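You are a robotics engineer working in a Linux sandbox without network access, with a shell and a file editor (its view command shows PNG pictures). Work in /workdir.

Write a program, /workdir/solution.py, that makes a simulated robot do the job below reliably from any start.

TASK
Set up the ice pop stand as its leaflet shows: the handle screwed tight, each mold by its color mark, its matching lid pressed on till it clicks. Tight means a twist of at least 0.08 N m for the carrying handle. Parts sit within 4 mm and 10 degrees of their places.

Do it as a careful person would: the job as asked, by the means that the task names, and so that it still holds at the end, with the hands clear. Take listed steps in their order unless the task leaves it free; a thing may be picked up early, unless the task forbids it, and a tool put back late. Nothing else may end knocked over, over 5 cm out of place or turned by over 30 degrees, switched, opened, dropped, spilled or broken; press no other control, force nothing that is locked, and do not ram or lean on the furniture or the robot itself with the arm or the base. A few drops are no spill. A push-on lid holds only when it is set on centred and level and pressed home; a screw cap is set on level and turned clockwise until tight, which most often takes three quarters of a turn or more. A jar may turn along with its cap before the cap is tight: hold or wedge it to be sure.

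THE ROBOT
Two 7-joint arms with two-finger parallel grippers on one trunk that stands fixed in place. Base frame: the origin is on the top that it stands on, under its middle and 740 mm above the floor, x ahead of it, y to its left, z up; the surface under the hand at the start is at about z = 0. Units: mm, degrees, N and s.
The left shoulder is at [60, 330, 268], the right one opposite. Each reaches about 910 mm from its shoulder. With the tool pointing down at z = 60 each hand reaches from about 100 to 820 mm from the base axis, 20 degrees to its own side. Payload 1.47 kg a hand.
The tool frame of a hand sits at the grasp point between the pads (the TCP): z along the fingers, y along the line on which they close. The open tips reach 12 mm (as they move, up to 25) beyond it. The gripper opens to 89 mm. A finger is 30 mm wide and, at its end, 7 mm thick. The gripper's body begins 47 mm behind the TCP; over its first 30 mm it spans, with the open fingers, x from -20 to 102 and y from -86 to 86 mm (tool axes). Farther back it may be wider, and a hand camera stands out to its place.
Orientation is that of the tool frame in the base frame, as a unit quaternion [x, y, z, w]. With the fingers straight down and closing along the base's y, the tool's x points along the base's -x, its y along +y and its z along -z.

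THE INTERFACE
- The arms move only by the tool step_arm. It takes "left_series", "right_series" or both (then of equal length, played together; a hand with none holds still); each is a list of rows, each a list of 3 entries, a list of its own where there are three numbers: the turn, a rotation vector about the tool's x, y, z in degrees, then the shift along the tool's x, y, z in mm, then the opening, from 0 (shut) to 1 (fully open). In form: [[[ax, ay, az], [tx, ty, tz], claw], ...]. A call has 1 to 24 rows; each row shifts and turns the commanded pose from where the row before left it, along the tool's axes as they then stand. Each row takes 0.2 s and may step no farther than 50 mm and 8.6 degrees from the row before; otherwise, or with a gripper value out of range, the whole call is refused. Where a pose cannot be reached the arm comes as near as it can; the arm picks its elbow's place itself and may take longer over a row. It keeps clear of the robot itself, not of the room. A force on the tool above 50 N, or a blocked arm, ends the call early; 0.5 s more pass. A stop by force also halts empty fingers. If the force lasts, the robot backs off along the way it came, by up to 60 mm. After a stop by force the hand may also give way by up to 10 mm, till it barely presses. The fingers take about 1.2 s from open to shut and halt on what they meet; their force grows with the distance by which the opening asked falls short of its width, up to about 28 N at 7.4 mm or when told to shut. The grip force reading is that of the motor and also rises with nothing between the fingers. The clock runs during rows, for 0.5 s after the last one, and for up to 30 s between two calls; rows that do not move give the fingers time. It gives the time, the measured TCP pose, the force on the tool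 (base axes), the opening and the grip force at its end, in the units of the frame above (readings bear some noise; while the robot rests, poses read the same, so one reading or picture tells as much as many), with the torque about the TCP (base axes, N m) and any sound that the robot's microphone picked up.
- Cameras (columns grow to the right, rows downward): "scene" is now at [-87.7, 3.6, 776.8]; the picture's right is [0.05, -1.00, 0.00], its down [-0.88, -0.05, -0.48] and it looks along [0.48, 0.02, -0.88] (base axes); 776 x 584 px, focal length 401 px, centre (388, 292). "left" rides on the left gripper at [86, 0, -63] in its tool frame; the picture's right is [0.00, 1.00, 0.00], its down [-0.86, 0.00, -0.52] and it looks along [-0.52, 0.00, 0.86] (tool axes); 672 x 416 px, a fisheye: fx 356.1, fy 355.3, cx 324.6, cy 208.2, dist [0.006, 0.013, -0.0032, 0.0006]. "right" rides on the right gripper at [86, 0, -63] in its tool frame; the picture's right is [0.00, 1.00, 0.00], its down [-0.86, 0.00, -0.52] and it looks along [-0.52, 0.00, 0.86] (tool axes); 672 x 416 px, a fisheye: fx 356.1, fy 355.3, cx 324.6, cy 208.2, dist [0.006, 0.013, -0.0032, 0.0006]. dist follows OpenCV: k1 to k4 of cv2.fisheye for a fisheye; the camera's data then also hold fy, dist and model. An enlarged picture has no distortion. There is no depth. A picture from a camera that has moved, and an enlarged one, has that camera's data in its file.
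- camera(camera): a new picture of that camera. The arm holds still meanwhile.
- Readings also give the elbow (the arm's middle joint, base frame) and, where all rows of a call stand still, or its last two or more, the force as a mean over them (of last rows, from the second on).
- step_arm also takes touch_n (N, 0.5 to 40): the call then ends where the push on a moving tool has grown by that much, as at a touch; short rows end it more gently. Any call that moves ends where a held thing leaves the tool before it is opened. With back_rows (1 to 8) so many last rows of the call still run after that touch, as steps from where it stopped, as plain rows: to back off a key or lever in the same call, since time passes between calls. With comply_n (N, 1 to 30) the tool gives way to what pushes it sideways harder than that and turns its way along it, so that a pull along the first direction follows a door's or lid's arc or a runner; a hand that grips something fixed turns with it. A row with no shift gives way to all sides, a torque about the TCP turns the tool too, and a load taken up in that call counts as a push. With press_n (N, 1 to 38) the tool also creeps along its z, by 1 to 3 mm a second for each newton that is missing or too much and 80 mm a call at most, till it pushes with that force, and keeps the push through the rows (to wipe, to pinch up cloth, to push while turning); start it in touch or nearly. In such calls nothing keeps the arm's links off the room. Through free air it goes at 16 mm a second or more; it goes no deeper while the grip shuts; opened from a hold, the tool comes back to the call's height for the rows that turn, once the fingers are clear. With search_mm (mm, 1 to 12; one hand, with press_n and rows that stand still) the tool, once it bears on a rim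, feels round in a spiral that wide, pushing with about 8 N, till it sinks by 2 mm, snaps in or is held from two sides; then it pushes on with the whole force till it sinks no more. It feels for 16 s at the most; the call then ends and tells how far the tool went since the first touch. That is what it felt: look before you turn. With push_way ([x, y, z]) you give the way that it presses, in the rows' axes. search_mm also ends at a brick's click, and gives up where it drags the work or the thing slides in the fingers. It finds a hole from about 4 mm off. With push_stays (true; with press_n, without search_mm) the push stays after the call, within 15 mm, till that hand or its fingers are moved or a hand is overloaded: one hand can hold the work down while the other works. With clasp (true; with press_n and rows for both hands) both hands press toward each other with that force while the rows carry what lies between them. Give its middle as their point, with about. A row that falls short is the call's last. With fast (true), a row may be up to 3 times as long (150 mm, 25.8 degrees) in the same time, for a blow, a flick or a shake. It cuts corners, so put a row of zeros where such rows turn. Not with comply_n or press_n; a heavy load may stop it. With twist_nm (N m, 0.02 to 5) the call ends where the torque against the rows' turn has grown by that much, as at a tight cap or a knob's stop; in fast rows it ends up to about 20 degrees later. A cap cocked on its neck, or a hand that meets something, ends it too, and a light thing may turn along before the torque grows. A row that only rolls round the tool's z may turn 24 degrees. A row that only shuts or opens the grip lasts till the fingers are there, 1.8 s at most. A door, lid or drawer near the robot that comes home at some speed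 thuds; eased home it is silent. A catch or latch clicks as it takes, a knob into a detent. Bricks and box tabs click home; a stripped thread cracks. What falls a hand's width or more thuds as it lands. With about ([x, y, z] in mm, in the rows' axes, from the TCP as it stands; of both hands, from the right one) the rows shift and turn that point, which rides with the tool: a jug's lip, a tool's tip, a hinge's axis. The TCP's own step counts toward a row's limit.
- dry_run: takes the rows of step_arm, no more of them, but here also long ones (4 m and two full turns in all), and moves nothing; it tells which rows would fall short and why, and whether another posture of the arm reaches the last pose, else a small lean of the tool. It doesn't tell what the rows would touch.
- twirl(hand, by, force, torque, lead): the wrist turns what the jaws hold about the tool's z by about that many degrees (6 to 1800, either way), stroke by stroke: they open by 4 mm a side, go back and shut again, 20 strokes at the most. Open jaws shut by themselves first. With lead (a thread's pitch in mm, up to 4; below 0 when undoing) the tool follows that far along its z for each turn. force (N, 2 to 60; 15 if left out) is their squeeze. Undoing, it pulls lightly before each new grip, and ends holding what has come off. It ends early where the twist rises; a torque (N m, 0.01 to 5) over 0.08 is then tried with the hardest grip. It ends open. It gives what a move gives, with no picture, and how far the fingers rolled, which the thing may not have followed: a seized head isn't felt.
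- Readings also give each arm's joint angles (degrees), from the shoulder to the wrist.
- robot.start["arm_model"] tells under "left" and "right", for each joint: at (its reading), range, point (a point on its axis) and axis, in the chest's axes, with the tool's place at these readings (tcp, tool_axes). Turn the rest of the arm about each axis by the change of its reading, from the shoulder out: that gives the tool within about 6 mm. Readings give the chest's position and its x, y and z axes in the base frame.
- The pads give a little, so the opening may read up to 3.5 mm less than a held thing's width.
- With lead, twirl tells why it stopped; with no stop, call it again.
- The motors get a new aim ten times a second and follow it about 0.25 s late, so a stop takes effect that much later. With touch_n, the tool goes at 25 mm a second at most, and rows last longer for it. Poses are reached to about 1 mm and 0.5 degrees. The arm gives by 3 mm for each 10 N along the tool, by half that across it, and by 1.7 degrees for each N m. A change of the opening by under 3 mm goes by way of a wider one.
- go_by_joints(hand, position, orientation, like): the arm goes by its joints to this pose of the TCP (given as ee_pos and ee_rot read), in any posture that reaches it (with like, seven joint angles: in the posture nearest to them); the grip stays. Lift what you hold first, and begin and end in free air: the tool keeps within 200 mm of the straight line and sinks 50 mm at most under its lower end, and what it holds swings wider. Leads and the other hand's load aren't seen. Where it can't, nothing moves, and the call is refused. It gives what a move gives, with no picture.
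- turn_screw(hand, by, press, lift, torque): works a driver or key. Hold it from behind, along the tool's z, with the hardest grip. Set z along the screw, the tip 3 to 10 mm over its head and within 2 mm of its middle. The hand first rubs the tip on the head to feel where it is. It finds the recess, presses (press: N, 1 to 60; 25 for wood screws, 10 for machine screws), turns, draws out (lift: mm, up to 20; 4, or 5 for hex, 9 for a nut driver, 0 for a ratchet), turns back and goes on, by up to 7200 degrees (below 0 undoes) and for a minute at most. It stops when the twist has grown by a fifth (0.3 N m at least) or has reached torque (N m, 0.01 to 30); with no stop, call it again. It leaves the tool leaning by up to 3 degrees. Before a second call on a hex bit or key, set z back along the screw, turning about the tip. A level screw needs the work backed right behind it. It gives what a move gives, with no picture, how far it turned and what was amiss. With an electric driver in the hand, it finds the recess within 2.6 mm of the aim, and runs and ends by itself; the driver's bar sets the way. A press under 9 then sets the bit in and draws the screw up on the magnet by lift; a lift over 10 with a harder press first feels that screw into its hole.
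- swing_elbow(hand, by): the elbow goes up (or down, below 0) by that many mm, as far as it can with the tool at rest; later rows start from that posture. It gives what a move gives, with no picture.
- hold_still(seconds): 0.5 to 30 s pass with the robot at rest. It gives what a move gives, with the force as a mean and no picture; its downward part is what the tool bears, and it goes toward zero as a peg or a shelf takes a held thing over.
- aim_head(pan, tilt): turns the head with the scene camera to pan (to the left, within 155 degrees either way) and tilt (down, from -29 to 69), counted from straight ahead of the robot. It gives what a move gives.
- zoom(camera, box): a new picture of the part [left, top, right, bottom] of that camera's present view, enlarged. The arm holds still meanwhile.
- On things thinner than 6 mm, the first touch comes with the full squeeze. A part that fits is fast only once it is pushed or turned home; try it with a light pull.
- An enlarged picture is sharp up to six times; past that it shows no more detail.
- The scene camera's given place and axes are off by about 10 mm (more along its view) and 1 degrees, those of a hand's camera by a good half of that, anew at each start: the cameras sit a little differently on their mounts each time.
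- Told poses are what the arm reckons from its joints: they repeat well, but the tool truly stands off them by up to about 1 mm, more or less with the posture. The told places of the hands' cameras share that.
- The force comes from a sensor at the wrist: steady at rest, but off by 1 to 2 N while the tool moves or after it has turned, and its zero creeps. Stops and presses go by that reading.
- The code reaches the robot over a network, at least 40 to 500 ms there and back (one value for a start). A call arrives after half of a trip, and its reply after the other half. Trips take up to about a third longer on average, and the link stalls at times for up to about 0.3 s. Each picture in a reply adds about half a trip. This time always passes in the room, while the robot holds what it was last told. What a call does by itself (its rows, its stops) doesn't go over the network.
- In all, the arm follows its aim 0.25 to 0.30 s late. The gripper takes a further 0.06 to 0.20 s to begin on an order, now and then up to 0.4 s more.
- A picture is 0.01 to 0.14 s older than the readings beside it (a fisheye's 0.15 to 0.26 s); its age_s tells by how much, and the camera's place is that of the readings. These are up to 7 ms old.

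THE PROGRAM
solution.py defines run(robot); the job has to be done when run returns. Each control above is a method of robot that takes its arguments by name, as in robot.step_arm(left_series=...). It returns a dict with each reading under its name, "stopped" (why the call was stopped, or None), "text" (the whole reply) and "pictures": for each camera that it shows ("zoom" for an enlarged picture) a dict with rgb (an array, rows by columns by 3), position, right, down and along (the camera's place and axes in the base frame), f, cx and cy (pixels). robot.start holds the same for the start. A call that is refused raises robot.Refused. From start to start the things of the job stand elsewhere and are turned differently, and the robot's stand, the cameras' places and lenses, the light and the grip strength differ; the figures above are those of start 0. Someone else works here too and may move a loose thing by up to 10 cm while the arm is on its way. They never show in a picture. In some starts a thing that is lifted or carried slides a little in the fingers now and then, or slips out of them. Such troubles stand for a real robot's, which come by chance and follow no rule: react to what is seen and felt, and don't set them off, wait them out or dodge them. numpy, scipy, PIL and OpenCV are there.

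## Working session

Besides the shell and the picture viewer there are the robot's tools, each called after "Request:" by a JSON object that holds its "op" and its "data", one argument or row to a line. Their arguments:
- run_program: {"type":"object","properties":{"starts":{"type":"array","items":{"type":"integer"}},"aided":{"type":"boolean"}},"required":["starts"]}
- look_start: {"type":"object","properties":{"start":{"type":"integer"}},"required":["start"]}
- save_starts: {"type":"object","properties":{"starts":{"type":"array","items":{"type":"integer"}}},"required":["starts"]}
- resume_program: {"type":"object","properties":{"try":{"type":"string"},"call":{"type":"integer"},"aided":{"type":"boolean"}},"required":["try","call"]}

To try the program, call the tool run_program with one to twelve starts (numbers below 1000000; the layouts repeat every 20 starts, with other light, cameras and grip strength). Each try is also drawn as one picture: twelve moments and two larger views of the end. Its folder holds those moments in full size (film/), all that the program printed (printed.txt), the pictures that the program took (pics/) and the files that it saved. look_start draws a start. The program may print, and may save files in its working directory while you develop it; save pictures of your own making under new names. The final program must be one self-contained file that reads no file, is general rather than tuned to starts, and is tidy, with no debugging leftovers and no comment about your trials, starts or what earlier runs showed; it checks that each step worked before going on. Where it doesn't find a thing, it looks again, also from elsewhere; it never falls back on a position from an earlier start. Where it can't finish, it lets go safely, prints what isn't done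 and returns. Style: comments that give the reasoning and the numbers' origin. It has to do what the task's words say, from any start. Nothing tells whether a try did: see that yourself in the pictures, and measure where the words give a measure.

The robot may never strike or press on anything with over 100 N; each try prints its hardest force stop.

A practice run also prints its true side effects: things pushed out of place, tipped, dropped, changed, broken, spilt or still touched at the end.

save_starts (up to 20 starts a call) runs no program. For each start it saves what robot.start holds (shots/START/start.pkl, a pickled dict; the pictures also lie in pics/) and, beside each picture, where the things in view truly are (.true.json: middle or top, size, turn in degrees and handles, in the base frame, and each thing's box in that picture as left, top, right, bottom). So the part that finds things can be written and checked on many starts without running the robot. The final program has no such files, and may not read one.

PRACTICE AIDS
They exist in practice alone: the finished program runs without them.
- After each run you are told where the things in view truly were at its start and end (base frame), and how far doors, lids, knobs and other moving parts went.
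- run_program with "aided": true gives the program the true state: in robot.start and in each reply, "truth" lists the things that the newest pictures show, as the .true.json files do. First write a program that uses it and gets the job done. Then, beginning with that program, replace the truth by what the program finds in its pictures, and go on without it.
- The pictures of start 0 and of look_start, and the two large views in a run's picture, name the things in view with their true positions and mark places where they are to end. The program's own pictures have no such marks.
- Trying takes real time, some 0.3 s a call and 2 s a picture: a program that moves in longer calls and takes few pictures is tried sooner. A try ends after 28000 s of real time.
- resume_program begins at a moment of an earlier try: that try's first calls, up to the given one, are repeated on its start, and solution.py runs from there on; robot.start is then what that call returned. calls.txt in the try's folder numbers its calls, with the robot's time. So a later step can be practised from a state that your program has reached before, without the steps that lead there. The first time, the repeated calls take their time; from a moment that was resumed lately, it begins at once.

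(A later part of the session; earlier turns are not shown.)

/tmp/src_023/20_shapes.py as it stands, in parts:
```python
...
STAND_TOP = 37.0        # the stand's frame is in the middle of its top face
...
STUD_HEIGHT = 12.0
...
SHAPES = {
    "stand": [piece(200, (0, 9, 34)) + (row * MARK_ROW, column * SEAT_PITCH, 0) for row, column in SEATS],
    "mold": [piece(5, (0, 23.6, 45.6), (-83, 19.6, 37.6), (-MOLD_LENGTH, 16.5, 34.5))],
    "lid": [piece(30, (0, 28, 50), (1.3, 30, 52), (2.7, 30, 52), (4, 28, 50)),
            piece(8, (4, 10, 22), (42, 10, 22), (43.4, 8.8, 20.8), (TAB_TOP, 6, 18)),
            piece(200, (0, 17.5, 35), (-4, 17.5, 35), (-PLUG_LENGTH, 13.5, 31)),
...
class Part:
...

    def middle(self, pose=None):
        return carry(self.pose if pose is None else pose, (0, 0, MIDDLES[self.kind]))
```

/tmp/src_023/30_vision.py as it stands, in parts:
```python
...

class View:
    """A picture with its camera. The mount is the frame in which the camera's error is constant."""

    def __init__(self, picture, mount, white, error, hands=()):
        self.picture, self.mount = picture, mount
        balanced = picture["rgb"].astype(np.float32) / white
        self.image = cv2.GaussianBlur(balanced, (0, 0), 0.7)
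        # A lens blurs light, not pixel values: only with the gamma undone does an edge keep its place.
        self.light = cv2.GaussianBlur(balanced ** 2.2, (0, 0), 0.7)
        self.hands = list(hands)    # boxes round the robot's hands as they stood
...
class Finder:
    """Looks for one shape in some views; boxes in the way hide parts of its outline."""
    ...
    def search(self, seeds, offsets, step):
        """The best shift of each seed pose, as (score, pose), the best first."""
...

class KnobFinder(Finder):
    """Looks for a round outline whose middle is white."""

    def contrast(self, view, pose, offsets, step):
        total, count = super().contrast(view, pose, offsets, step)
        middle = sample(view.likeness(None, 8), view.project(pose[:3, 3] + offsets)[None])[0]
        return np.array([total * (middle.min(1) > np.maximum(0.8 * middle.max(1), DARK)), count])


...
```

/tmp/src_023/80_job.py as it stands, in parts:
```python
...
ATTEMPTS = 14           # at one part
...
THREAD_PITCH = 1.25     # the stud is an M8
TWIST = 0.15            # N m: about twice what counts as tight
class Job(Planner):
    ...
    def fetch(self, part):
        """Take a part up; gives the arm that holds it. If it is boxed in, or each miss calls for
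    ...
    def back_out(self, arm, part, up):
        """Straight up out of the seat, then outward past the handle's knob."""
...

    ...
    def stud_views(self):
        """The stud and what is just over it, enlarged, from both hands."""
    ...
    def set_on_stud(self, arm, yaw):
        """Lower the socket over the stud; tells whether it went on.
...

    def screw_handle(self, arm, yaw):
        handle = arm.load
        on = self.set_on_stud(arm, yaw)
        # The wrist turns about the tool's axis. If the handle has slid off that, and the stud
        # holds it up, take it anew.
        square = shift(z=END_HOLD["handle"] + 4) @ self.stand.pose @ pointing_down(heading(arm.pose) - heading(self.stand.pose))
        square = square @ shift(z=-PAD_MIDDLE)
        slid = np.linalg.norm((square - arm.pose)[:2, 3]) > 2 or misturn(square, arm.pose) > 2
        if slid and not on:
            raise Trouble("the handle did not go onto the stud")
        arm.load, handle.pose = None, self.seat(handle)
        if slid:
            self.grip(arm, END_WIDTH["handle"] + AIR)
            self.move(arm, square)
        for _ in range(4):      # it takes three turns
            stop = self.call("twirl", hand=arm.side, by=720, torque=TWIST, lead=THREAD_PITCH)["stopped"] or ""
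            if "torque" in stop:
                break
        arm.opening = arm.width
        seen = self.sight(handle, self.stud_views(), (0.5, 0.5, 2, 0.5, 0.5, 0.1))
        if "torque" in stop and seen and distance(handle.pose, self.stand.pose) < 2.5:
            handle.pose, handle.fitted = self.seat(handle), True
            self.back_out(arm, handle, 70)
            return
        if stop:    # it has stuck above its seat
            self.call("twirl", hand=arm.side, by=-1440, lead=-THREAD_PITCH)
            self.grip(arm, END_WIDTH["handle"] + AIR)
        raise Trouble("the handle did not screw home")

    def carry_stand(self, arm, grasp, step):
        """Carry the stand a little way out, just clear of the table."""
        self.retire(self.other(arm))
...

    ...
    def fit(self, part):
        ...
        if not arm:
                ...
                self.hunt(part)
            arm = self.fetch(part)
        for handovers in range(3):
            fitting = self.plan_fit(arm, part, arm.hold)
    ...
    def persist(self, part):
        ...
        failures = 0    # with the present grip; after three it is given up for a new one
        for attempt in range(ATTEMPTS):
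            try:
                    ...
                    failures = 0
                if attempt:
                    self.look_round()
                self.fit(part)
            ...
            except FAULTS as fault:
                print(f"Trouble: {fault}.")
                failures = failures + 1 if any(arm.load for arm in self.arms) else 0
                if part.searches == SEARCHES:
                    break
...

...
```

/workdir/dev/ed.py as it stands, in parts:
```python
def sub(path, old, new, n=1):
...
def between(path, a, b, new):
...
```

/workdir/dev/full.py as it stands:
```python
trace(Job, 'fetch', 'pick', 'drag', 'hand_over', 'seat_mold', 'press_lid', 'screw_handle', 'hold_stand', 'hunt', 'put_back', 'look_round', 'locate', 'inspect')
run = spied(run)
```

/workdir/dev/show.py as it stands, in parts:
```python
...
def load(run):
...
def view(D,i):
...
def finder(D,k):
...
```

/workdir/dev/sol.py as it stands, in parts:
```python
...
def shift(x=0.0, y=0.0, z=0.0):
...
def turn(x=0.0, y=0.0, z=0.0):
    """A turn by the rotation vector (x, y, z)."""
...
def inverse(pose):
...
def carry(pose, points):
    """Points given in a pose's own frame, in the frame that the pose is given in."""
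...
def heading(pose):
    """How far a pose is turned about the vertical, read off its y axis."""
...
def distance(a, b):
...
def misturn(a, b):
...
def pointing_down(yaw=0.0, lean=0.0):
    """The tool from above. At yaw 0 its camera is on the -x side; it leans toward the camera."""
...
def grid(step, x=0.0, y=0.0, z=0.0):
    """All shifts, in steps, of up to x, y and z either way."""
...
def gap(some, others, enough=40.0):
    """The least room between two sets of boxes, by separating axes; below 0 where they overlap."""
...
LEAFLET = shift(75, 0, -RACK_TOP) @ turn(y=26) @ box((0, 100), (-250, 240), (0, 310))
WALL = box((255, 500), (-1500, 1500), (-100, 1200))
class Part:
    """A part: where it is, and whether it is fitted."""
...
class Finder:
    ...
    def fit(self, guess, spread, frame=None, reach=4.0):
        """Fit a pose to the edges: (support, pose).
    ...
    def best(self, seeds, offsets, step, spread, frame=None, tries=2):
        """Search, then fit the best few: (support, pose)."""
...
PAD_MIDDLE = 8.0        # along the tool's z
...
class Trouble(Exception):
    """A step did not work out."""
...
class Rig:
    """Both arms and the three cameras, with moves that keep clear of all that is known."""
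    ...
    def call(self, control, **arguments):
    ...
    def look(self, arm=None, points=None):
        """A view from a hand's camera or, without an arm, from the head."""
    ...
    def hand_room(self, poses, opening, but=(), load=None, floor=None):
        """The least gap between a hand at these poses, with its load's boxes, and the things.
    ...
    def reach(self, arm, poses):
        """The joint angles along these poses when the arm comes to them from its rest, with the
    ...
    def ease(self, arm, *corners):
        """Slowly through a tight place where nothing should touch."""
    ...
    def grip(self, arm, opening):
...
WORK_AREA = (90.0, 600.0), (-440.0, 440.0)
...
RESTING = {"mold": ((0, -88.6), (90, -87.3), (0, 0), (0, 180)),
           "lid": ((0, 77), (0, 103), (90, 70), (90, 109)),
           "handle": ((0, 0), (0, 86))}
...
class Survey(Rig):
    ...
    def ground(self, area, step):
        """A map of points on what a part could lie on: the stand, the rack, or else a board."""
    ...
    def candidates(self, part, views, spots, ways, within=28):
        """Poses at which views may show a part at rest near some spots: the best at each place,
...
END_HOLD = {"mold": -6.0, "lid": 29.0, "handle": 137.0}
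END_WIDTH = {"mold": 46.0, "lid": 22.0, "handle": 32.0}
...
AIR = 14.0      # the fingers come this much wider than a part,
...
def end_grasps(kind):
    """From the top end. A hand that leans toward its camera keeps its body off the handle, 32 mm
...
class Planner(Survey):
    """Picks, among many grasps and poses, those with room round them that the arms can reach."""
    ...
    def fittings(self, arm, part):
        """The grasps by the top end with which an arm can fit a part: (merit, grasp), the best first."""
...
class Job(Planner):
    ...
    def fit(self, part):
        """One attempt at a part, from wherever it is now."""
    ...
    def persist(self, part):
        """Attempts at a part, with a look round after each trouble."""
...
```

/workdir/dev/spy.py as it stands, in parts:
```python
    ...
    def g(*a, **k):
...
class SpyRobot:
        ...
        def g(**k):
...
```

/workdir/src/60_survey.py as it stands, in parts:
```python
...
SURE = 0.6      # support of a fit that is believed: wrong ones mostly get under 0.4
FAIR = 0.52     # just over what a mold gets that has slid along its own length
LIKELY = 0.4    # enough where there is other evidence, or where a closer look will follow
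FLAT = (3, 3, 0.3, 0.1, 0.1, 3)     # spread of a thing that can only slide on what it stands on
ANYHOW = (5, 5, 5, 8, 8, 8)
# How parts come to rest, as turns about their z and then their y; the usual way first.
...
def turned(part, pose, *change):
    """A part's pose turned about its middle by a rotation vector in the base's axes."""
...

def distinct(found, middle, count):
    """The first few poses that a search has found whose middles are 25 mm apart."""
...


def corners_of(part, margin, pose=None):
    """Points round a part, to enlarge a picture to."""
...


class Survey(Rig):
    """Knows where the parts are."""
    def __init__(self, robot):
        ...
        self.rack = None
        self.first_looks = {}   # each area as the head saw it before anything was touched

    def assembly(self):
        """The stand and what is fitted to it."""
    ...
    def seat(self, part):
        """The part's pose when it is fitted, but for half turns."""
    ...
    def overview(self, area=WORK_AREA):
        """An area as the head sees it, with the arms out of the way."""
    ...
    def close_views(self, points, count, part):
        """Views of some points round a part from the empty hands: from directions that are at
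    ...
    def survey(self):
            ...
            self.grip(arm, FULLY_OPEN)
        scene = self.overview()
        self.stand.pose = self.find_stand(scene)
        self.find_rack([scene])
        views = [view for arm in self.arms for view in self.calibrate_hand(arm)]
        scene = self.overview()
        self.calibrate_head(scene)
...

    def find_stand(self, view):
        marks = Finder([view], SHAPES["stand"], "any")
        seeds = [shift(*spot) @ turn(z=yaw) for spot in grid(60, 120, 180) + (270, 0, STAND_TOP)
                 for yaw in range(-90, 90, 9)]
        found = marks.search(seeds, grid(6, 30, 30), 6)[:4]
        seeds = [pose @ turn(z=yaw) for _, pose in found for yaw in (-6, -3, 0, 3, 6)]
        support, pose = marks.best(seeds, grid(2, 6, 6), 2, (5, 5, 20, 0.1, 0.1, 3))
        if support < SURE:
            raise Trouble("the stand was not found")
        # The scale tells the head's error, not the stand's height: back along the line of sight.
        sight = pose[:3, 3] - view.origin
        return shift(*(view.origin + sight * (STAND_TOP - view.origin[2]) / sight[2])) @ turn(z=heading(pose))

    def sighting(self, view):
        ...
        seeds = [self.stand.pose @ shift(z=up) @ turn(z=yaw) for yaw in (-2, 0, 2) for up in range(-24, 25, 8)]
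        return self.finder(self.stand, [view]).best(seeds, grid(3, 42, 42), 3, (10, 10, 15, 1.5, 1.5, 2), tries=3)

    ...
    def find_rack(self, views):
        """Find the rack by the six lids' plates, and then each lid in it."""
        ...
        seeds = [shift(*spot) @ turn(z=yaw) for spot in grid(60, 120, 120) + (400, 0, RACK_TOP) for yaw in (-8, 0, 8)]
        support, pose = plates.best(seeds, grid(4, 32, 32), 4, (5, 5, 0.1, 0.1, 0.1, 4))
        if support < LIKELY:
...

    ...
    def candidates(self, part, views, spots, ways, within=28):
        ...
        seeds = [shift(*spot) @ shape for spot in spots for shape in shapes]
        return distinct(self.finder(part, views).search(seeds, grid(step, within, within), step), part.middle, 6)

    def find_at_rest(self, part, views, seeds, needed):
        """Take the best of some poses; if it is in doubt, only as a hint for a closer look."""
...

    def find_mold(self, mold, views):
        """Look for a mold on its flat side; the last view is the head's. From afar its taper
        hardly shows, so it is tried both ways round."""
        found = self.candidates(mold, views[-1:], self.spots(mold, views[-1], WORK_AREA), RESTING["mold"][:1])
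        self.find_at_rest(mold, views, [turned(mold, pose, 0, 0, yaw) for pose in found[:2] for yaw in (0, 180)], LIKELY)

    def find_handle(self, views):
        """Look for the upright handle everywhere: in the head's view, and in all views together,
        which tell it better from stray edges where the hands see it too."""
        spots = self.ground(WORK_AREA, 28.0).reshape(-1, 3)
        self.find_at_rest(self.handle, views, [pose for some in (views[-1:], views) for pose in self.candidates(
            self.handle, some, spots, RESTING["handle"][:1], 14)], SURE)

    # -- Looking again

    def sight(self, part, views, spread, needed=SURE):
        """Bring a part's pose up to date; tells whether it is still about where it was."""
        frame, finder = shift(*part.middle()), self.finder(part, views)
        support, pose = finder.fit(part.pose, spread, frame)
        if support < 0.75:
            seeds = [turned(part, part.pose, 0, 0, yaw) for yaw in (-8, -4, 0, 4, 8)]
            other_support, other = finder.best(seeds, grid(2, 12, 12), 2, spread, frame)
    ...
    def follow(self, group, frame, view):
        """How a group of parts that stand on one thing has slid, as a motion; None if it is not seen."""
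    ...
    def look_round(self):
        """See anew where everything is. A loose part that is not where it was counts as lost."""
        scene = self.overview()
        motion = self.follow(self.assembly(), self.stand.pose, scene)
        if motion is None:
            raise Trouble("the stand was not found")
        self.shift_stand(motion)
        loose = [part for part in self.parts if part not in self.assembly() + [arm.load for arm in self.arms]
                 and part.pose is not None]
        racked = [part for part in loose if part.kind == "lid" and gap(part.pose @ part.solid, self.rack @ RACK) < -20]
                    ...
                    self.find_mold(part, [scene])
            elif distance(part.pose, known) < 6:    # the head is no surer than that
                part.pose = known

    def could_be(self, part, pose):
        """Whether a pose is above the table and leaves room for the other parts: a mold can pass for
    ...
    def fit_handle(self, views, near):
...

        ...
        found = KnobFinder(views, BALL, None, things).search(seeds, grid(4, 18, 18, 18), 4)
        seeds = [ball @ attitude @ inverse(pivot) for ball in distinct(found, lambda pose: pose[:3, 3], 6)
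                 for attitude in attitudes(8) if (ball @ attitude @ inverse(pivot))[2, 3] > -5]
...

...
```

View /workdir/pics/a.png

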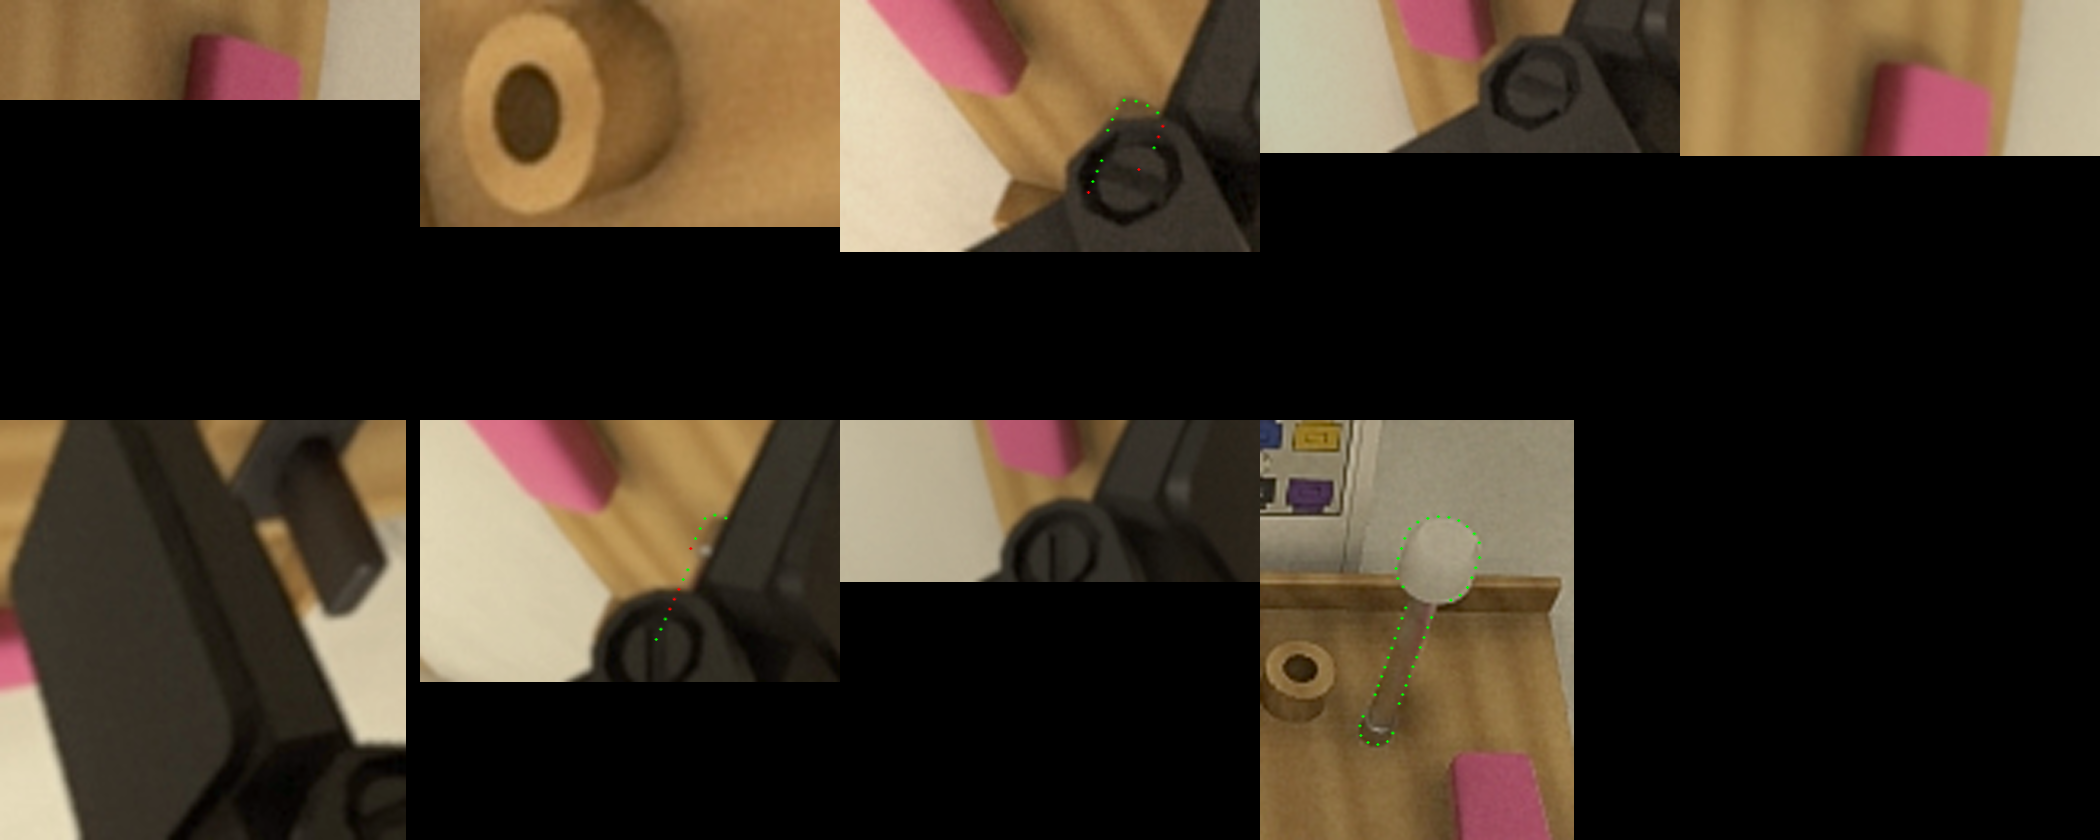

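```bash
cd /workdir/dev; cat > k2.py <<'E'
# collect survey views of all runs
from show import *
import os
out=[]
for r in sorted(os.listdir('/workdir/runs')):
    if not os.path.exists(f'/workdir/runs/{r}/spy.pkl'): continue
    D=load(r)
    ks=[k for k,f in enumerate(D['fits']) if f['kind']=='handle']
    o=dict(run=r,first=D['views'][0])
    if ks and len(D['fits'][ks[0]]['views'])>5:
        f=D['fits'][ks[0]]; o.update(views=[D['views'][i] for i in f['views']],origins=f['origins'],way=f['way'])
        c=min(D['ckpt']); o['ckpt']=D['ckpt'][c]
    out.append(o); print(r,'views' in o,end='; ')
pickle.dump(out,open('/workdir/dev/surveys.pkl','wb'))
E
python3 k2.py; cat > k3.py <<'E'
from show import *
T=pickle.load(open('/workdir/dev/surveys.pkl','rb'))
class S(Survey):
    def __init__(s,o):
        s.stand, s.handle = Part("stand", "any"), Part("handle", None); s.o=o
        s.stand.pose=o['ckpt']['parts'][0][0]; s.rack=o['ckpt']['extra']['rack']; s.backdrop=[s.rack@LEAFLET,s.rack@WALL]
    def things(s,but=()): return s.o['way']
def views(o):
    V=[view(o,i) for i in range(len(o['views']))]
    for v,(a,b) in zip(V,o['origins']): v.origin,v.axes=a,b
    return V
if __name__=='__main__':
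  for i,o in enumerate(T):
    if i%2!=int(sys.argv[1]) or 'views' not in o: continue
    V=views(o); s=S(o); t=[t for t in V[-1].truth if t['name']=='carrying handle'][0]['centre']; t0=time.time()
    C=s.candidates(s.handle,V[-1:],s.ground(WORK_AREA,28.).reshape(-1,3),RESTING['handle'][:1],14)
    row=[]
    for p in C:
        a,p=s.finder(s.handle,V[-1:]).best([p],grid(2,8,8),2,(5,5,1,.1,.1,6),tries=1); b=s.finder(s.handle,V).fit(p,(5,5,1,.1,.1,6))[0]
        row.append(f"{'*' if np.hypot(*(p[:2,3]-t[:2]))<6 else 'L' if gap(p@s.handle.solid,s.backdrop)<-5 else ''}{a:.2f}/{b:.2f}")
    print(o['run'],' '.join(row),f'{time.time()-t0:.0f}s',flush=True)
E
(timeout 500 python3 k3.py 0 > /tmp/o1 2>&1 & timeout 500 python3 k3.py 1 > /tmp/o2 2>&1; wait); echo; cat /tmp/o1 /tmp/o2 | sort
```

```text
010_start6 False; 
                  ~~~~^^^^^^^^^^^^^^^^^^^^^^^^^^^^^^^^^
                  ~~~~^^^^^^^^^^^^^^^^^^^^^^^^^^^^^^^^^
    T=pickle.load(open('/workdir/dev/surveys.pkl','rb'))
    T=pickle.load(open('/workdir/dev/surveys.pkl','rb'))
  File "/workdir/dev/k3.py", line 2, in <module>
  File "/workdir/dev/k3.py", line 2, in <module>
FileNotFoundError: [Errno 2] No such file or directory: '/workdir/dev/surveys.pkl'
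FileNotFoundError: [Errno 2] No such file or directory: '/workdir/dev/surveys.pkl'
Traceback (most recent call last):
Traceback (most recent call last):Traceback (most recent call last):
  File "/workdir/dev/k2.py", line 12, in <module>
    c=min(D['ckpt']); o['ckpt']=D['ckpt'][c]
          ~^^^^^^^^
KeyError: 'ckpt'
```

```bash
cd /workdir/dev; sed -i "s/if ks and len/if ks and D.get('ckpt') and len/" k2.py; sed -i "s/^    D=load(r)/    D=load(r)\n    if not D.get('fits') or not D['views'][0]['truth']: continue/" k2.py; python3 k2.py | wc -w; (timeout 500 python3 k3.py 0 > /tmp/o1 2>&1 & timeout 500 python3 k3.py 1 > /tmp/o2 2>&1; wait); echo; cat /tmp/o1 /tmp/o2 | sort
```

```text
80

                                                  ~~~~~~~~~~~~~~~~~~^^^^^^^^
                  ~^^^
    V=views(o); s=S(o); t=[t for t in V[-1].truth if t['name']=='carrying handle'][0]['centre']; t0=time.time()
    s.stand.pose=o['ckpt']['parts'][0][0]; s.rack=o['ckpt']['extra']['rack']; s.backdrop=[s.rack@LEAFLET,s.rack@WALL]
  File "/workdir/dev/k3.py", line 15, in <module>
  File "/workdir/dev/k3.py", line 6, in __init__
019_start107 *0.92/0.81 0.33/0.13 0.20/0.24 L0.53/0.45 0.59/0.17 0.56/0.44 3s
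019_start109 *0.92/0.58 L0.14/0.14 L0.09/0.16 L0.16/0.22 L0.18/0.20 L0.23/0.15 3s
020_start112 *0.69/0.87 L0.20/0.32 L0.42/0.36 L0.30/0.18 L0.25/0.28 0.46/0.17 3s
020_start116 *0.92/0.64 L0.30/0.34 0.36/0.15 0.21/0.14 L0.18/0.31 L0.14/0.36 4s
021_start115 *0.88/0.77 L0.49/0.39 0.35/0.15 L0.25/0.24 L0.42/0.27 L0.33/0.35 4s
021_start122 *0.81/0.78 0.32/0.21 0.34/0.10 0.37/0.22 L0.36/0.17 L0.34/0.21 3s
022_start125 *0.69/0.87 L0.23/0.13 L0.35/0.13 L0.24/0.20 L0.23/0.23 0.42/0.12 3s
022_start132 *0.77/0.86 L0.48/0.56 0.37/0.27 0.40/0.26 L0.45/0.37 L0.44/0.44 3s
022_start135 *0.88/0.91 L0.27/0.30 L0.39/0.22 L0.41/0.42 L0.43/0.25 0.47/0.09 3s
023_start139 *0.69/0.86 L0.38/0.36 0.31/0.15 L0.26/0.16 0.42/0.27 0.54/0.17 3s
023_start143 0.49/0.19 L0.43/0.20 *0.66/0.61 0.36/0.10 L0.40/0.35 L0.58/0.32 5s
023_start154 *0.88/0.59 L0.59/0.30 0.24/0.09 0.51/0.47 L0.34/0.36 L0.61/0.60 4s
KeyError: 'rack'
Traceback (most recent call last):
```

```bash
cd /workdir/dev; sed -i "s/or 'views' not in o: continue/or 'views' not in o or 'rack' not in o['ckpt']['extra']: continue/" k3.py; timeout 500 python3 k3.py 0 | sort
```

```text
019_start104 L0.16/0.30 L0.16/0.28 *0.73/0.88 L0.28/0.11 0.28/0.27 L0.18/0.42 3s
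019_start108 L0.09/0.26 *0.59/0.57 0.23/0.16 L0.16/0.37 L0.20/0.17 0.48/0.15 3s
020_start111 L0.47/0.42 *0.80/0.66 0.48/0.25 L0.30/0.39 L0.42/0.28 L0.23/0.17 3s
020_start113 *0.85/0.86 L0.33/0.33 L0.28/0.23 0.40/0.11 0.41/0.15 0.33/0.09 4s
021_start110 *0.76/0.91 L0.44/0.25 0.36/0.13 L0.33/0.22 0.44/0.25 L0.33/0.24 5s
021_start118 *0.81/0.92 L0.59/0.43 L0.42/0.21 0.44/0.18 0.27/0.09 L0.45/0.30 5s
022_start121 *0.73/0.69 L0.21/0.19 0.55/0.26 L0.28/0.22 L0.20/0.31 L0.23/0.27 4s
022_start127 *0.88/0.88 0.23/0.10 L0.43/0.30 L0.56/0.33 0.43/0.22 L0.23/0.40 4s
022_start134 *0.92/0.87 L0.26/0.14 0.28/0.18 L0.48/0.48 L0.43/0.43 L0.20/0.62 5s
023_start147 *0.96/0.78 0.20/0.12 0.32/0.19 L0.40/0.31 L0.30/0.24 0.30/0.23 6s
```

```bash
cd /workdir/dev; cat > k4.py <<'E'
import re,sys
for r in sys.argv[1:]:
    print('==',r); cur=None; out=[]
    def flush():
        if cur: 
            b=max(cur[1:] or [(0,0,0)]); out.append(f"{cur[0]}:{b[0]:.2f}/{b[1]:.0f}/t{b[2]}")
    for l in open(f'/workdir/runs/{r}/printed.txt'):
        m=re.match(r'\[(\d+) t\d+\] (\w+) ?(\w*)',l)
        if m:
            flush(); cur=None
            if m[2]=='locate' and m[3]=='handle': cur=[m[1]]
            elif m[2] in('hunt','pick') and m[3]=='handle': out.append('\n'+m[2] if m[2]=='hunt' else 'PICK')
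        m=re.match(r' +fit(\d+) handle None v\d+\(\w(\d)\) s([\d.]+) .*err\[(.*)\] tilt \d+/(\d+)',l)
        if m and cur and int(m[2])>1: cur.append((float(m[3]),sum(float(x)**2 for x in m[4].split())**.5,m[5]+'#'+m[1]))
    print(' '.join(out))
E
python3 k4.py 023_start139 023_start143 023_start154 023_start147 | cut -c1-700
```

```text
== 023_start139
PICK 
hunt 57:0.54/459/t86#68 65:0.47/2/t86#74 74:0.46/514/t86#80 81:0.88/1/t86#92 PICK 
hunt 127:0.89/0/t0#145 PICK
== 023_start143
PICK 
hunt 57:0.46/1/t86#63 64:0.45/1/t86#73 70:0.63/1/t86#85 76:0.45/5/t86#89 85:0.50/1/t86#103 91:0.67/4/t86#117 100:0.79/1/t86#119 PICK
== 023_start154

hunt 32:0.44/239/t0#34 43:0.29/859/t0#54 51:0.25/968/t0#62 58:0.20/795/t0#70 65:0.28/334/t0#78 74:0.36/241/t0#82 81:0.53/101/t0#90 87:0.14/302/t0#98 95:0.38/350/t0#104 102:0.22/74/t0#112 109:0.23/281/t0#124 116:0.84/1/t0#128 PICK 
hunt 149:0.68/1/t0#169 156:0.14/113/t0#175 163:0.26/231/t0#183 169:0.17/229/t0#191 179:0.40/239/t0#207 186:0.25/289/t0#219 196:0.27/194/t0#221 203:0.48/169/t0#233 209:0.15/224/t0#237 217:0.39/295/t0#247 224:0.69/1/t0#253 231:0.15/271/t0#261 238:0.78/2/t0#271 PICK
== 023_start147
PICK 
hunt 55:0.84/1/t73#66 PICK 
hunt 79:0.54/2/t81#90 88:0.59/2/t81#105 94:0.26/413/t81#115 100:0.44/248/t81#125 107:0.69/2/t81#127 117:0.54/243/t81#144 124:0.20/431/t81#150 131:0.31/138/t81#158 140:0.57/282/t81#166 150:0.48/456/t81#178 159:0.69/3/t81#186 166:0.41/255/t81#196 173:0.66/2/t81#204 180:0.35/287/t81#210 187:0.33/355/t81#214 194:0.47/556/t81#228 204:0.21/35/t81#230 212:0.48/387/t81#244 220:0.21/125/t81#250 227:0.35/435/t81#254 235:0.12/303/t81#264 244:0.45/502/t81#276 PICK 
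hunt 271:0.54/2/t81#301 281:0.59/2/t81#314 287:0.38/251/t81#326 294:0.20/396/t81#332 300:0.31/378/t81#342 312:0.44/264/t81#355 319:0.54/292/t81#361 329:0.50/458/t81#367 337:0.53/7/t81#381 344:0.33/293/t81#387 351:0.67/3/t81#393 358:0.37/342/t81#405 365:0.46/384/t81#409 372:0.45/591/t81#419 382:0.22/252/t81#423 390:0.38/389/t81#435 398:0.26/141/t81#441 405:0.32/434/t81#453 413:0.18/292/t81#459 422:0.23/610/t81#463 PICK PICK
```

```bash
cd /workdir/dev; cat > /tmp/e.py <<'E'
from ed import *
between('60_survey.py','def distinct(found, middle, count):','def corners_of(','')
sub('30_vision.py','''class View:
''','''def distinct(found, count, middle=(0, 0, 0)):
    """The first few poses that a search has found whose middles are 25 mm apart."""
    poses = []
    for _, pose in found:
        if len(poses) < count and all(np.linalg.norm(carry(pose - known, middle)) > 25 for known in poses):
            poses.append(pose)
    return poses


class View:
''')
sub('30_vision.py','''

class KnobFinder(Finder):''','''
    def scan(self, seeds, offsets, step, spread):
        """The same for rows of like things, which also fit fairly well one place off: a dozen
        places are each tried at finer turns."""
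        fits = [self.best([pose @ turn(z=yaw) for yaw in (-4, -2, 0, 2, 4)], grid(2, 6, 6), 2, spread, tries=1)
                for pose in distinct(self.search(seeds, offsets, step), 12)]
        return max(fits, key=lambda item: item[0])


class KnobFinder(Finder):''')
sub('60_survey.py','''        return distinct(self.finder(part, views).search(seeds, grid(step, within, within), step), part.middle, 6)''',
'''        found = self.finder(part, views).search(seeds, grid(step, within, within), step)
        return distinct(found, 6, part.middle(np.eye(4)))''')
sub('60_survey.py','distinct(found, lambda pose: pose[:3, 3], 6)','distinct(found, 6)')
between('60_survey.py','''        marks = Finder([view], SHAPES["stand"], "any")
        seeds = [shift(*spot) @ turn(z=yaw) for spot in grid(60, 120, 180)''','''        if support < SURE:
            raise Trouble("the stand was not found")
        # The scale''','''        seeds = [shift(*spot) @ turn(z=yaw) for spot in grid(60, 120, 180) + (270, 0, STAND_TOP)
                 for yaw in range(-90, 90, 5)]
        support, pose = Finder([view], SHAPES["stand"], "any").scan(seeds, grid(5, 30, 30), 5, (5, 5, 20, 0.1, 0.1, 3))
''')
sub('60_survey.py','''plates.best(seeds, grid(4, 32, 32), 4, (5, 5, 0.1, 0.1, 0.1, 4))''','''plates.scan(seeds, grid(4, 32, 32), 4, (5, 5, 0.1, 0.1, 0.1, 4))''')
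sub('60_survey.py','''        if support < SURE:
            seeds = [shift(*spot) @ frame @ turn(z=yaw) for spot in grid(52, 104, 104) for yaw in range(-48, 49, 6)]
            found = finder.search(seeds, grid(4, 28, 28), 4)[:4]
            seeds = [pose @ turn(z=yaw) for _, pose in found for yaw in (-3, 0, 3)]
            support, pose = finder.best(seeds, grid(2, 4, 4), 2, FLAT, tries=4)
''','''        if support < 0.7:   # one place off, two thirds of it may fit
            seeds = [shift(*spot) @ frame @ turn(z=yaw) for spot in grid(52, 104, 104) for yaw in range(-50, 51, 5)]
            support, pose = max((support, pose), finder.scan(seeds, grid(4, 28, 28), 4, FLAT), key=lambda fit: fit[0])
''')
between('60_survey.py','    def find_at_rest(','    # -- Looking again','''    def find_mold(self, mold, views):
        """Look for a mold on its flat side; the last view is the head's. From afar its taper
        hardly shows, so it is tried both ways round."""
        found = self.candidates(mold, views[-1:], self.spots(mold, views[-1], WORK_AREA), RESTING["mold"][:1])
        seeds = [turned(mold, pose, 0, 0, yaw) for pose in found[:2] for yaw in (0, 180)]
        if seeds:
            mold.found(*self.finder(mold, views).best(seeds, grid(2, 8, 8), 2, LYING, tries=4), LIKELY)

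    def find_handle(self, views):
        """Look for the upright handle everywhere in front of the leaflet. The head's view counts
        as much as all the hands' views, in which the fingers may hide it."""
        handle, fits = self.handle, []
        spots = [spot for spot in self.ground(WORK_AREA, 28.0).reshape(-1, 3)
                 if gap(shift(*spot) @ handle.solid, self.backdrop) > 0]
        for seed in self.candidates(handle, views[-1:], np.array(spots), RESTING["handle"][:1], 14):
            from_head, pose = self.finder(handle, views[-1:]).best([seed], grid(2, 8, 8), 2, LYING)
            from_all, pose = self.finder(handle, views).fit(pose, LYING)
            fits.append(((from_head + from_all) / 2, pose))
        handle.found(*max(fits, key=lambda fit: fit[0]), FAIR)

''')
sub('60_survey.py','''ANYHOW = ''','''LYING = (5, 5, 1, 0.1, 0.1, 6)      # the same, where less is known
ANYHOW = ''')
sub('20_shapes.py','''    def middle(self, pose=None):''','''    def found(self, support, pose, needed):
        """Take a pose that a search has given; if it is in doubt, only as a hint for a closer look."""
        if support > needed:
            self.pose = pose
        elif self.hint is None:
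            self.hint = pose

    def middle(self, pose=None):''')
# the stand from elsewhere; unsure flag
sub('60_survey.py','''        motion = self.follow(self.assembly(), self.stand.pose, scene)
        if motion is None:
            raise Trouble("the stand was not found")
''','''        motion = self.follow(self.assembly(), self.stand.pose, [scene])
        if motion is None:
            views = self.close_views(corners_of(self.stand, 100), 2, self.stand)
            motion, scene = views and self.follow(self.assembly(), self.stand.pose, views), self.overview()
        if motion is None:
            raise Trouble("the stand was not found")
''') if 0 else None
sub('60_survey.py','''        motion = self.follow(self.assembly(), self.stand.pose, scene)
        if motion is None:
            raise Trouble("the stand was not found")
''','''        motion = self.follow(self.assembly(), self.stand.pose, scene)
        for view in self.close_views(corners_of(self.stand, 100), 2, self.stand) if motion is None else ():
            motion = self.follow(self.assembly(), self.stand.pose, view) if motion is None else motion
        if motion is None:
            raise Trouble("the stand was not found")
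''')
sub('60_survey.py','''            elif distance(part.pose, known) < 6:    # the head is no surer than that
                part.pose = known
''','''            elif distance(part.pose, known) < 6:    # the head is no surer than that
                part.pose = known
        self.in_doubt = False
''')
sub('60_survey.py','''        self.first_looks = {}   # each area as the head saw it before anything was touched
''','''        self.first_looks = {}   # each area as the head saw it before anything was touched
        self.in_doubt = False   # whether things may have moved since the last look round
''')
sub('80_job.py','''        for attempt in range(ATTEMPTS):''','''        for _ in range(ATTEMPTS):''')
sub('80_job.py','''                if attempt:
                    self.look_round()''','''                if self.in_doubt:
                    self.look_round()''')
sub('80_job.py','''                print(f"Trouble: {fault}.")
                failures =''','''                print(f"Trouble: {fault}.")
                self.in_doubt = True
                failures =''')
# the handle on the stud
between('80_job.py','    def screw_handle(self, arm, yaw):','    def carry_stand(','''    def on_stud(self):
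        """Whether the handle stands on the stud, where it may have caught the thread."""
        pose = inverse(self.stand.pose) @ self.handle.pose
        return np.hypot(*pose[:2, 3]) < 6 and pose[2, 3] < STUD_HEIGHT - 3 and pose[2, 2] > 0.98

    def hand_for_knob(self):
        """The arm, its fingers opened, that can best turn the handle as it stands on the stud."""
        options = [(merit, arm, grasp) for arm in self.arms for merit, grasp in self.fittings(arm, self.handle)]
        if not options:
            raise Trouble("there is no room to turn the handle")
        _, arm, grasp = max(options, key=lambda option: option[0])
        arm.hold = grasp.hold
        self.grip(arm, grasp.opening)
        return arm

    def screw_handle(self, arm, yaw):
        handle, held = self.handle, bool(arm.load)
        on = not held or self.set_on_stud(arm, yaw)
        # The wrist turns about the tool's axis. If the handle has slid off that, and the stud
        # holds it up, take it anew.
        square = self.stand.pose @ pointing_down(heading(arm.pose) - heading(self.stand.pose))
        square = shift(z=END_HOLD["handle"] + PAD_MIDDLE + 4) @ square
        slid = np.linalg.norm((square - arm.pose)[:2, 3]) > 2 or misturn(square, arm.pose) > 2
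        if slid and not on:
            raise Trouble("the handle did not go onto the stud")
        arm.load, handle.pose = None, self.seat(handle)
        if slid or not held:
            self.grip(arm, END_WIDTH["handle"] + AIR)
            self.ease(arm, square)
        for _ in range(4):      # it takes three turns
            stop = self.call("twirl", hand=arm.side, by=720, torque=TWIST, lead=THREAD_PITCH)["stopped"] or ""
            if "torque" in stop:
                break
        arm.opening = arm.width
        # The stand gives way a little to the last twist.
        self.sight(self.stand, [self.look(each) for each in self.arms], FLAT)
        handle.pose = self.seat(handle)
        seen = self.sight(handle, self.stud_views(), (0.5, 0.5, 2, 0.5, 0.5, 0.1))
        if "torque" in stop and seen and distance(handle.pose, self.stand.pose) < 2.5:
            handle.pose, handle.fitted = self.seat(handle), True
            self.back_out(arm, handle, 70)
            return
        if stop:    # it has stuck above its seat
            self.call("twirl", hand=arm.side, by=-1440, lead=-THREAD_PITCH)
            self.grip(arm, END_WIDTH["handle"] + AIR)
        raise Trouble("the handle did not screw home")

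''')
sub('80_job.py','''            arm = self.fetch(part)
''','''            arm = self.hand_for_knob() if part is self.handle and self.on_stud() else self.fetch(part)
''')
E
PYTHONPATH=. python3 /tmp/e.py; cd ..; bash dev/build.sh dev/spy.py dev/full.py; cd dev; cat > k5.py <<'E'
from k3 import *
for i,o in enumerate(T):
    if i%2!=int(sys.argv[1]): continue
    v=view(dict(views=[o['first']]),0); s=S.__new__(S); t0=time.time(); g=lambda n:[t for t in v.truth if t['name']==n]
    s.stand=Part('stand','any'); s.lids={}; s.parts=[]
    try:
        p=s.find_stand(v); t1=time.time(); s.find_rack([v]); r=np.mean([t['centre'] for t in g('stick lid')],0)
        txt=f"{o['run']} stand {(p[:3,3]-g('pop stand')[0]['centre'])[:2].round()} {(heading(p)-g('pop stand')[0]['yaw'])%180-90:.0f} rack {(s.rack[:3,3]-r)[:2].round()} {t1-t0:.0f}s {time.time()-t1:.0f}s"
    except Trouble as e: txt=f"{o['run']} {e}"
    if 'views' in o and 'rack' in o['ckpt']['extra']:
        V=views(o); s=S(o); s.find_handle(V); t=[t for t in V[-1].truth if t['name']=='carrying handle'][0]['centre']
        txt+=f" handle {None if s.handle.pose is None else (s.handle.pose[:2,3]-t[:2]).round()}"
    print(txt,flush=True)
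E
(timeout 550 python3 k5.py 0 > /tmp/o1 2>&1 & timeout 550 python3 k5.py 1 > /tmp/o2 2>&1; wait); cat /tmp/o1 /tmp/o2 | sort
```

```text
010_start6 stand [-8. 23.] -0 rack [-4. 22.] 5s 1s
011_start14 stand [7. 5.] -0 rack [15.  4.] 5s 1s
012_start6 stand [-8. 23.] 0 rack [-4. 23.] 5s 1s
013_start6 stand [-8. 23.] 0 rack [-4. 22.] 5s 1s
014_start6 stand [-8. 23.] -0 rack [-4. 22.] 5s 1s
015_start6 stand [80. 12.] -2 rack [-69.   2.] 5s 3s
016_start21 stand [-11.  -9.] -0 rack [-13.  -9.] 5s 1s
016_start34 stand [-8. 19.] 1 rack [-15.  22.] 5s 1s
016_start45 stand [14.  3.] -0 rack [15.  2.] 4s 1s
017_start101 stand [18. 23.] 1 rack [20. 26.] 5s 1s
017_start102 stand [11.  5.] 0 rack [16.  5.] 4s 1s
017_start103 stand [-19.  -1.] 1 rack [-17.   1.] 5s 1s
017_start105 stand [ 4. -1.] 0 rack [ 7. -0.] 4s 1s
017_start107 stand [ 7. 17.] 1 rack [ 6. 18.] 5s 1s
017_start108 stand [-13.   8.] 1 rack [-16.  11.] 5s 1s
017_start109 stand [ 2. -1.] 0 rack [ 8. -0.] 5s 1s
019_start104 stand [-7.  2.] -1 rack [-6.  1.] 5s 1s handle [-1.  0.]
019_start107 stand [ 6. 17.] 1 rack [ 6. 19.] 4s 1s handle [-1.  0.]
019_start108 stand [-13.   8.] 1 rack [-16.  11.] 5s 1s handle [-1. -0.]
019_start109 stand [ 2. -1.] 0 rack [ 7. -1.] 5s 1s handle [ 0. -0.]
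020_start111 stand [3. 1.] 1 rack [-0.  2.] 5s 1s handle [-0.  0.]
020_start112 stand [-2.  7.] -1 rack [-3.  5.] 6s 1s handle [-0.  0.]
020_start113 stand [-0. 18.] 1 rack [ 5. 20.] 5s 1s handle [0. 1.]
020_start116 stand [12. -0.] -1 rack [15. -2.] 4s 1s handle [2. 1.]
021_start110 stand [15. 10.] -0 rack [14. 10.] 4s 1s handle [-0.  1.]
021_start115 stand [-1.  5.] 0 rack [-0.  5.] 5s 1s handle [1. 1.]
021_start118 stand [25.  3.] 1 rack [30.  4.] 4s 1s handle [-1. -0.]
021_start122 stand [10. 14.] 0 rack [ 9. 14.] 5s 1s handle [-0.  1.]
022_start121 stand [-1.  9.] 1 rack [ 4. 12.] 4s 1s handle [-1.  0.]
022_start125 stand [ 1. -2.] -0 rack [ 1. -3.] 5s 1s handle [-1. -0.]
022_start127 stand [12. -5.] -0 rack [12. -5.] 5s 1s handle [0. 1.]
022_start132 stand [ 16. -11.] 0 rack [ 19. -10.] 5s 1s handle [0. 1.]
022_start134 stand [-11.   1.] 1 rack [-15.   2.] 5s 1s handle [-0. -1.]
022_start135 stand [ -3. -12.] -1 rack [  0. -14.] 5s 1s handle [-1.  0.]
023_start137 stand [11. 14.] -0 rack [11. 15.] 5s 1s
023_start139 stand [12.  3.] -0 rack [15.  3.] 5s 1s handle [1. 1.]
023_start140 stand [ 20. -16.] -0 rack [ 25. -16.] 5s 1s
023_start143 stand [10. -4.] -1 rack [15. -6.] 5s 1s handle [-0. -1.]
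023_start147 stand [ 3. -1.] 2 rack [5. 3.] 5s 1s handle [1. 2.]
023_start154 stand [-12.  -1.] -0 rack [-9. -4.] 5s 1s handle [-0.  0.]
```

```bash
cd /workdir/dev; cat > /tmp/e.py <<'E'
from ed import *
sub('60_survey.py','''        scene = self.overview()
        self.stand.pose = self.find_stand(scene)
''','''        scene = self.overview()
        self.surveys += 1   # after one that went wrong, a hand looks for the stand instead of the head
        nearer = [] if self.surveys % 2 else self.close_views(grid(200, 200, 200) + (270, 0, 0), 1, self.stand)
        self.stand.pose = self.find_stand((nearer or [scene])[0])
''')
sub('60_survey.py','''        self.in_doubt = False   # whether''','''        self.surveys = 0
        self.in_doubt = False   # whether''')
sub('60_survey.py','grid(3, 42, 42), 3, (10, 10, 15, 1.5, 1.5, 2), tries=3)','grid(3, 48, 48), 3, (10, 10, 15, 1.5, 1.5, 2), tries=4)')
E
PYTHONPATH=. python3 /tmp/e.py; cd ..; cat > dev/t_survey.py <<'E'

# ---- dev: second-try survey; then the handle with a forced trouble after the first turns
_survey = Survey.survey
def _survey2(self):
    self.surveys = 1
    _survey(self)
    print('poses', [(p.name, None if p.pose is None else p.middle().round().tolist()) for p in self.parts[:8]])
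Survey.survey = _survey2
_call = Rig.call
ONCE = [1]
def _call2(self, control, **k):
    if control == 'twirl' and ONCE:
        ONCE.pop(); k['by'] = 360; r = _call(self, control, **k); arm = [a for a in self.arms if a.side == k['hand']][0]; arm.opening = arm.width
        raise Trouble('forced')
    return _call(self, control, **k)
Rig.call = _call2
NEAREST_STAND = 999
_carry = Job.carry_stand
def _carry2(self, arm, grasp, step):
    global NEAREST_STAND
    NEAREST_STAND = 0
    _carry(self, arm, grasp, step)
Job.carry_stand = _carry2
import inspect as _i
_shift = shift
_plan = Planner.plan_carry
def _plan2(self):
    # toward the robot, as there is no room the other way
    things, solid = self.things(self.assembly()) + self.boards, self.stand.pose @ self.stand.solid
    step = shift(-40)
    for arm, grasp in itertools.product(self.arms, end_grasps("handle")):
        tool = self.handle.pose @ grasp.tool
        way = [shift(z=70) @ tool, tool, step @ tool, shift(z=70) @ step @ tool]
        if self.hand_room(way, grasp.opening, self.assembly()) > 3 and self.reach(arm, way): return arm, grasp, step
Planner.plan_carry = _plan2
def _assemble(self):
    self.persist(self.handle); self.persist(self.molds['yellow'])
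Job.assemble = _assemble
E
bash dev/build.sh dev/spy.py dev/t_survey.py dev/full.py; cd dev; python3 fake.py 0 7 | uniq -c
```

```text
      1 0 [0. 0.] [240.  -3.] ok 573s sim, 17s cpu near 190 j4 169 dry 13 noroute 1 jumps 0 hz [20, 20, 20, 20, 15, 20] leans [15, 15, 15, 15, 15, 15]
      1   no side view of green mold
      1 7 [0. 0.] [200. 103.] ok 580s sim, 17s cpu near 173 j4 173 dry 14 noroute 1 jumps 0 hz [20, 15, 20, 20, 15, 25] leans [15, 15, 15, 8, 15, 3]
```

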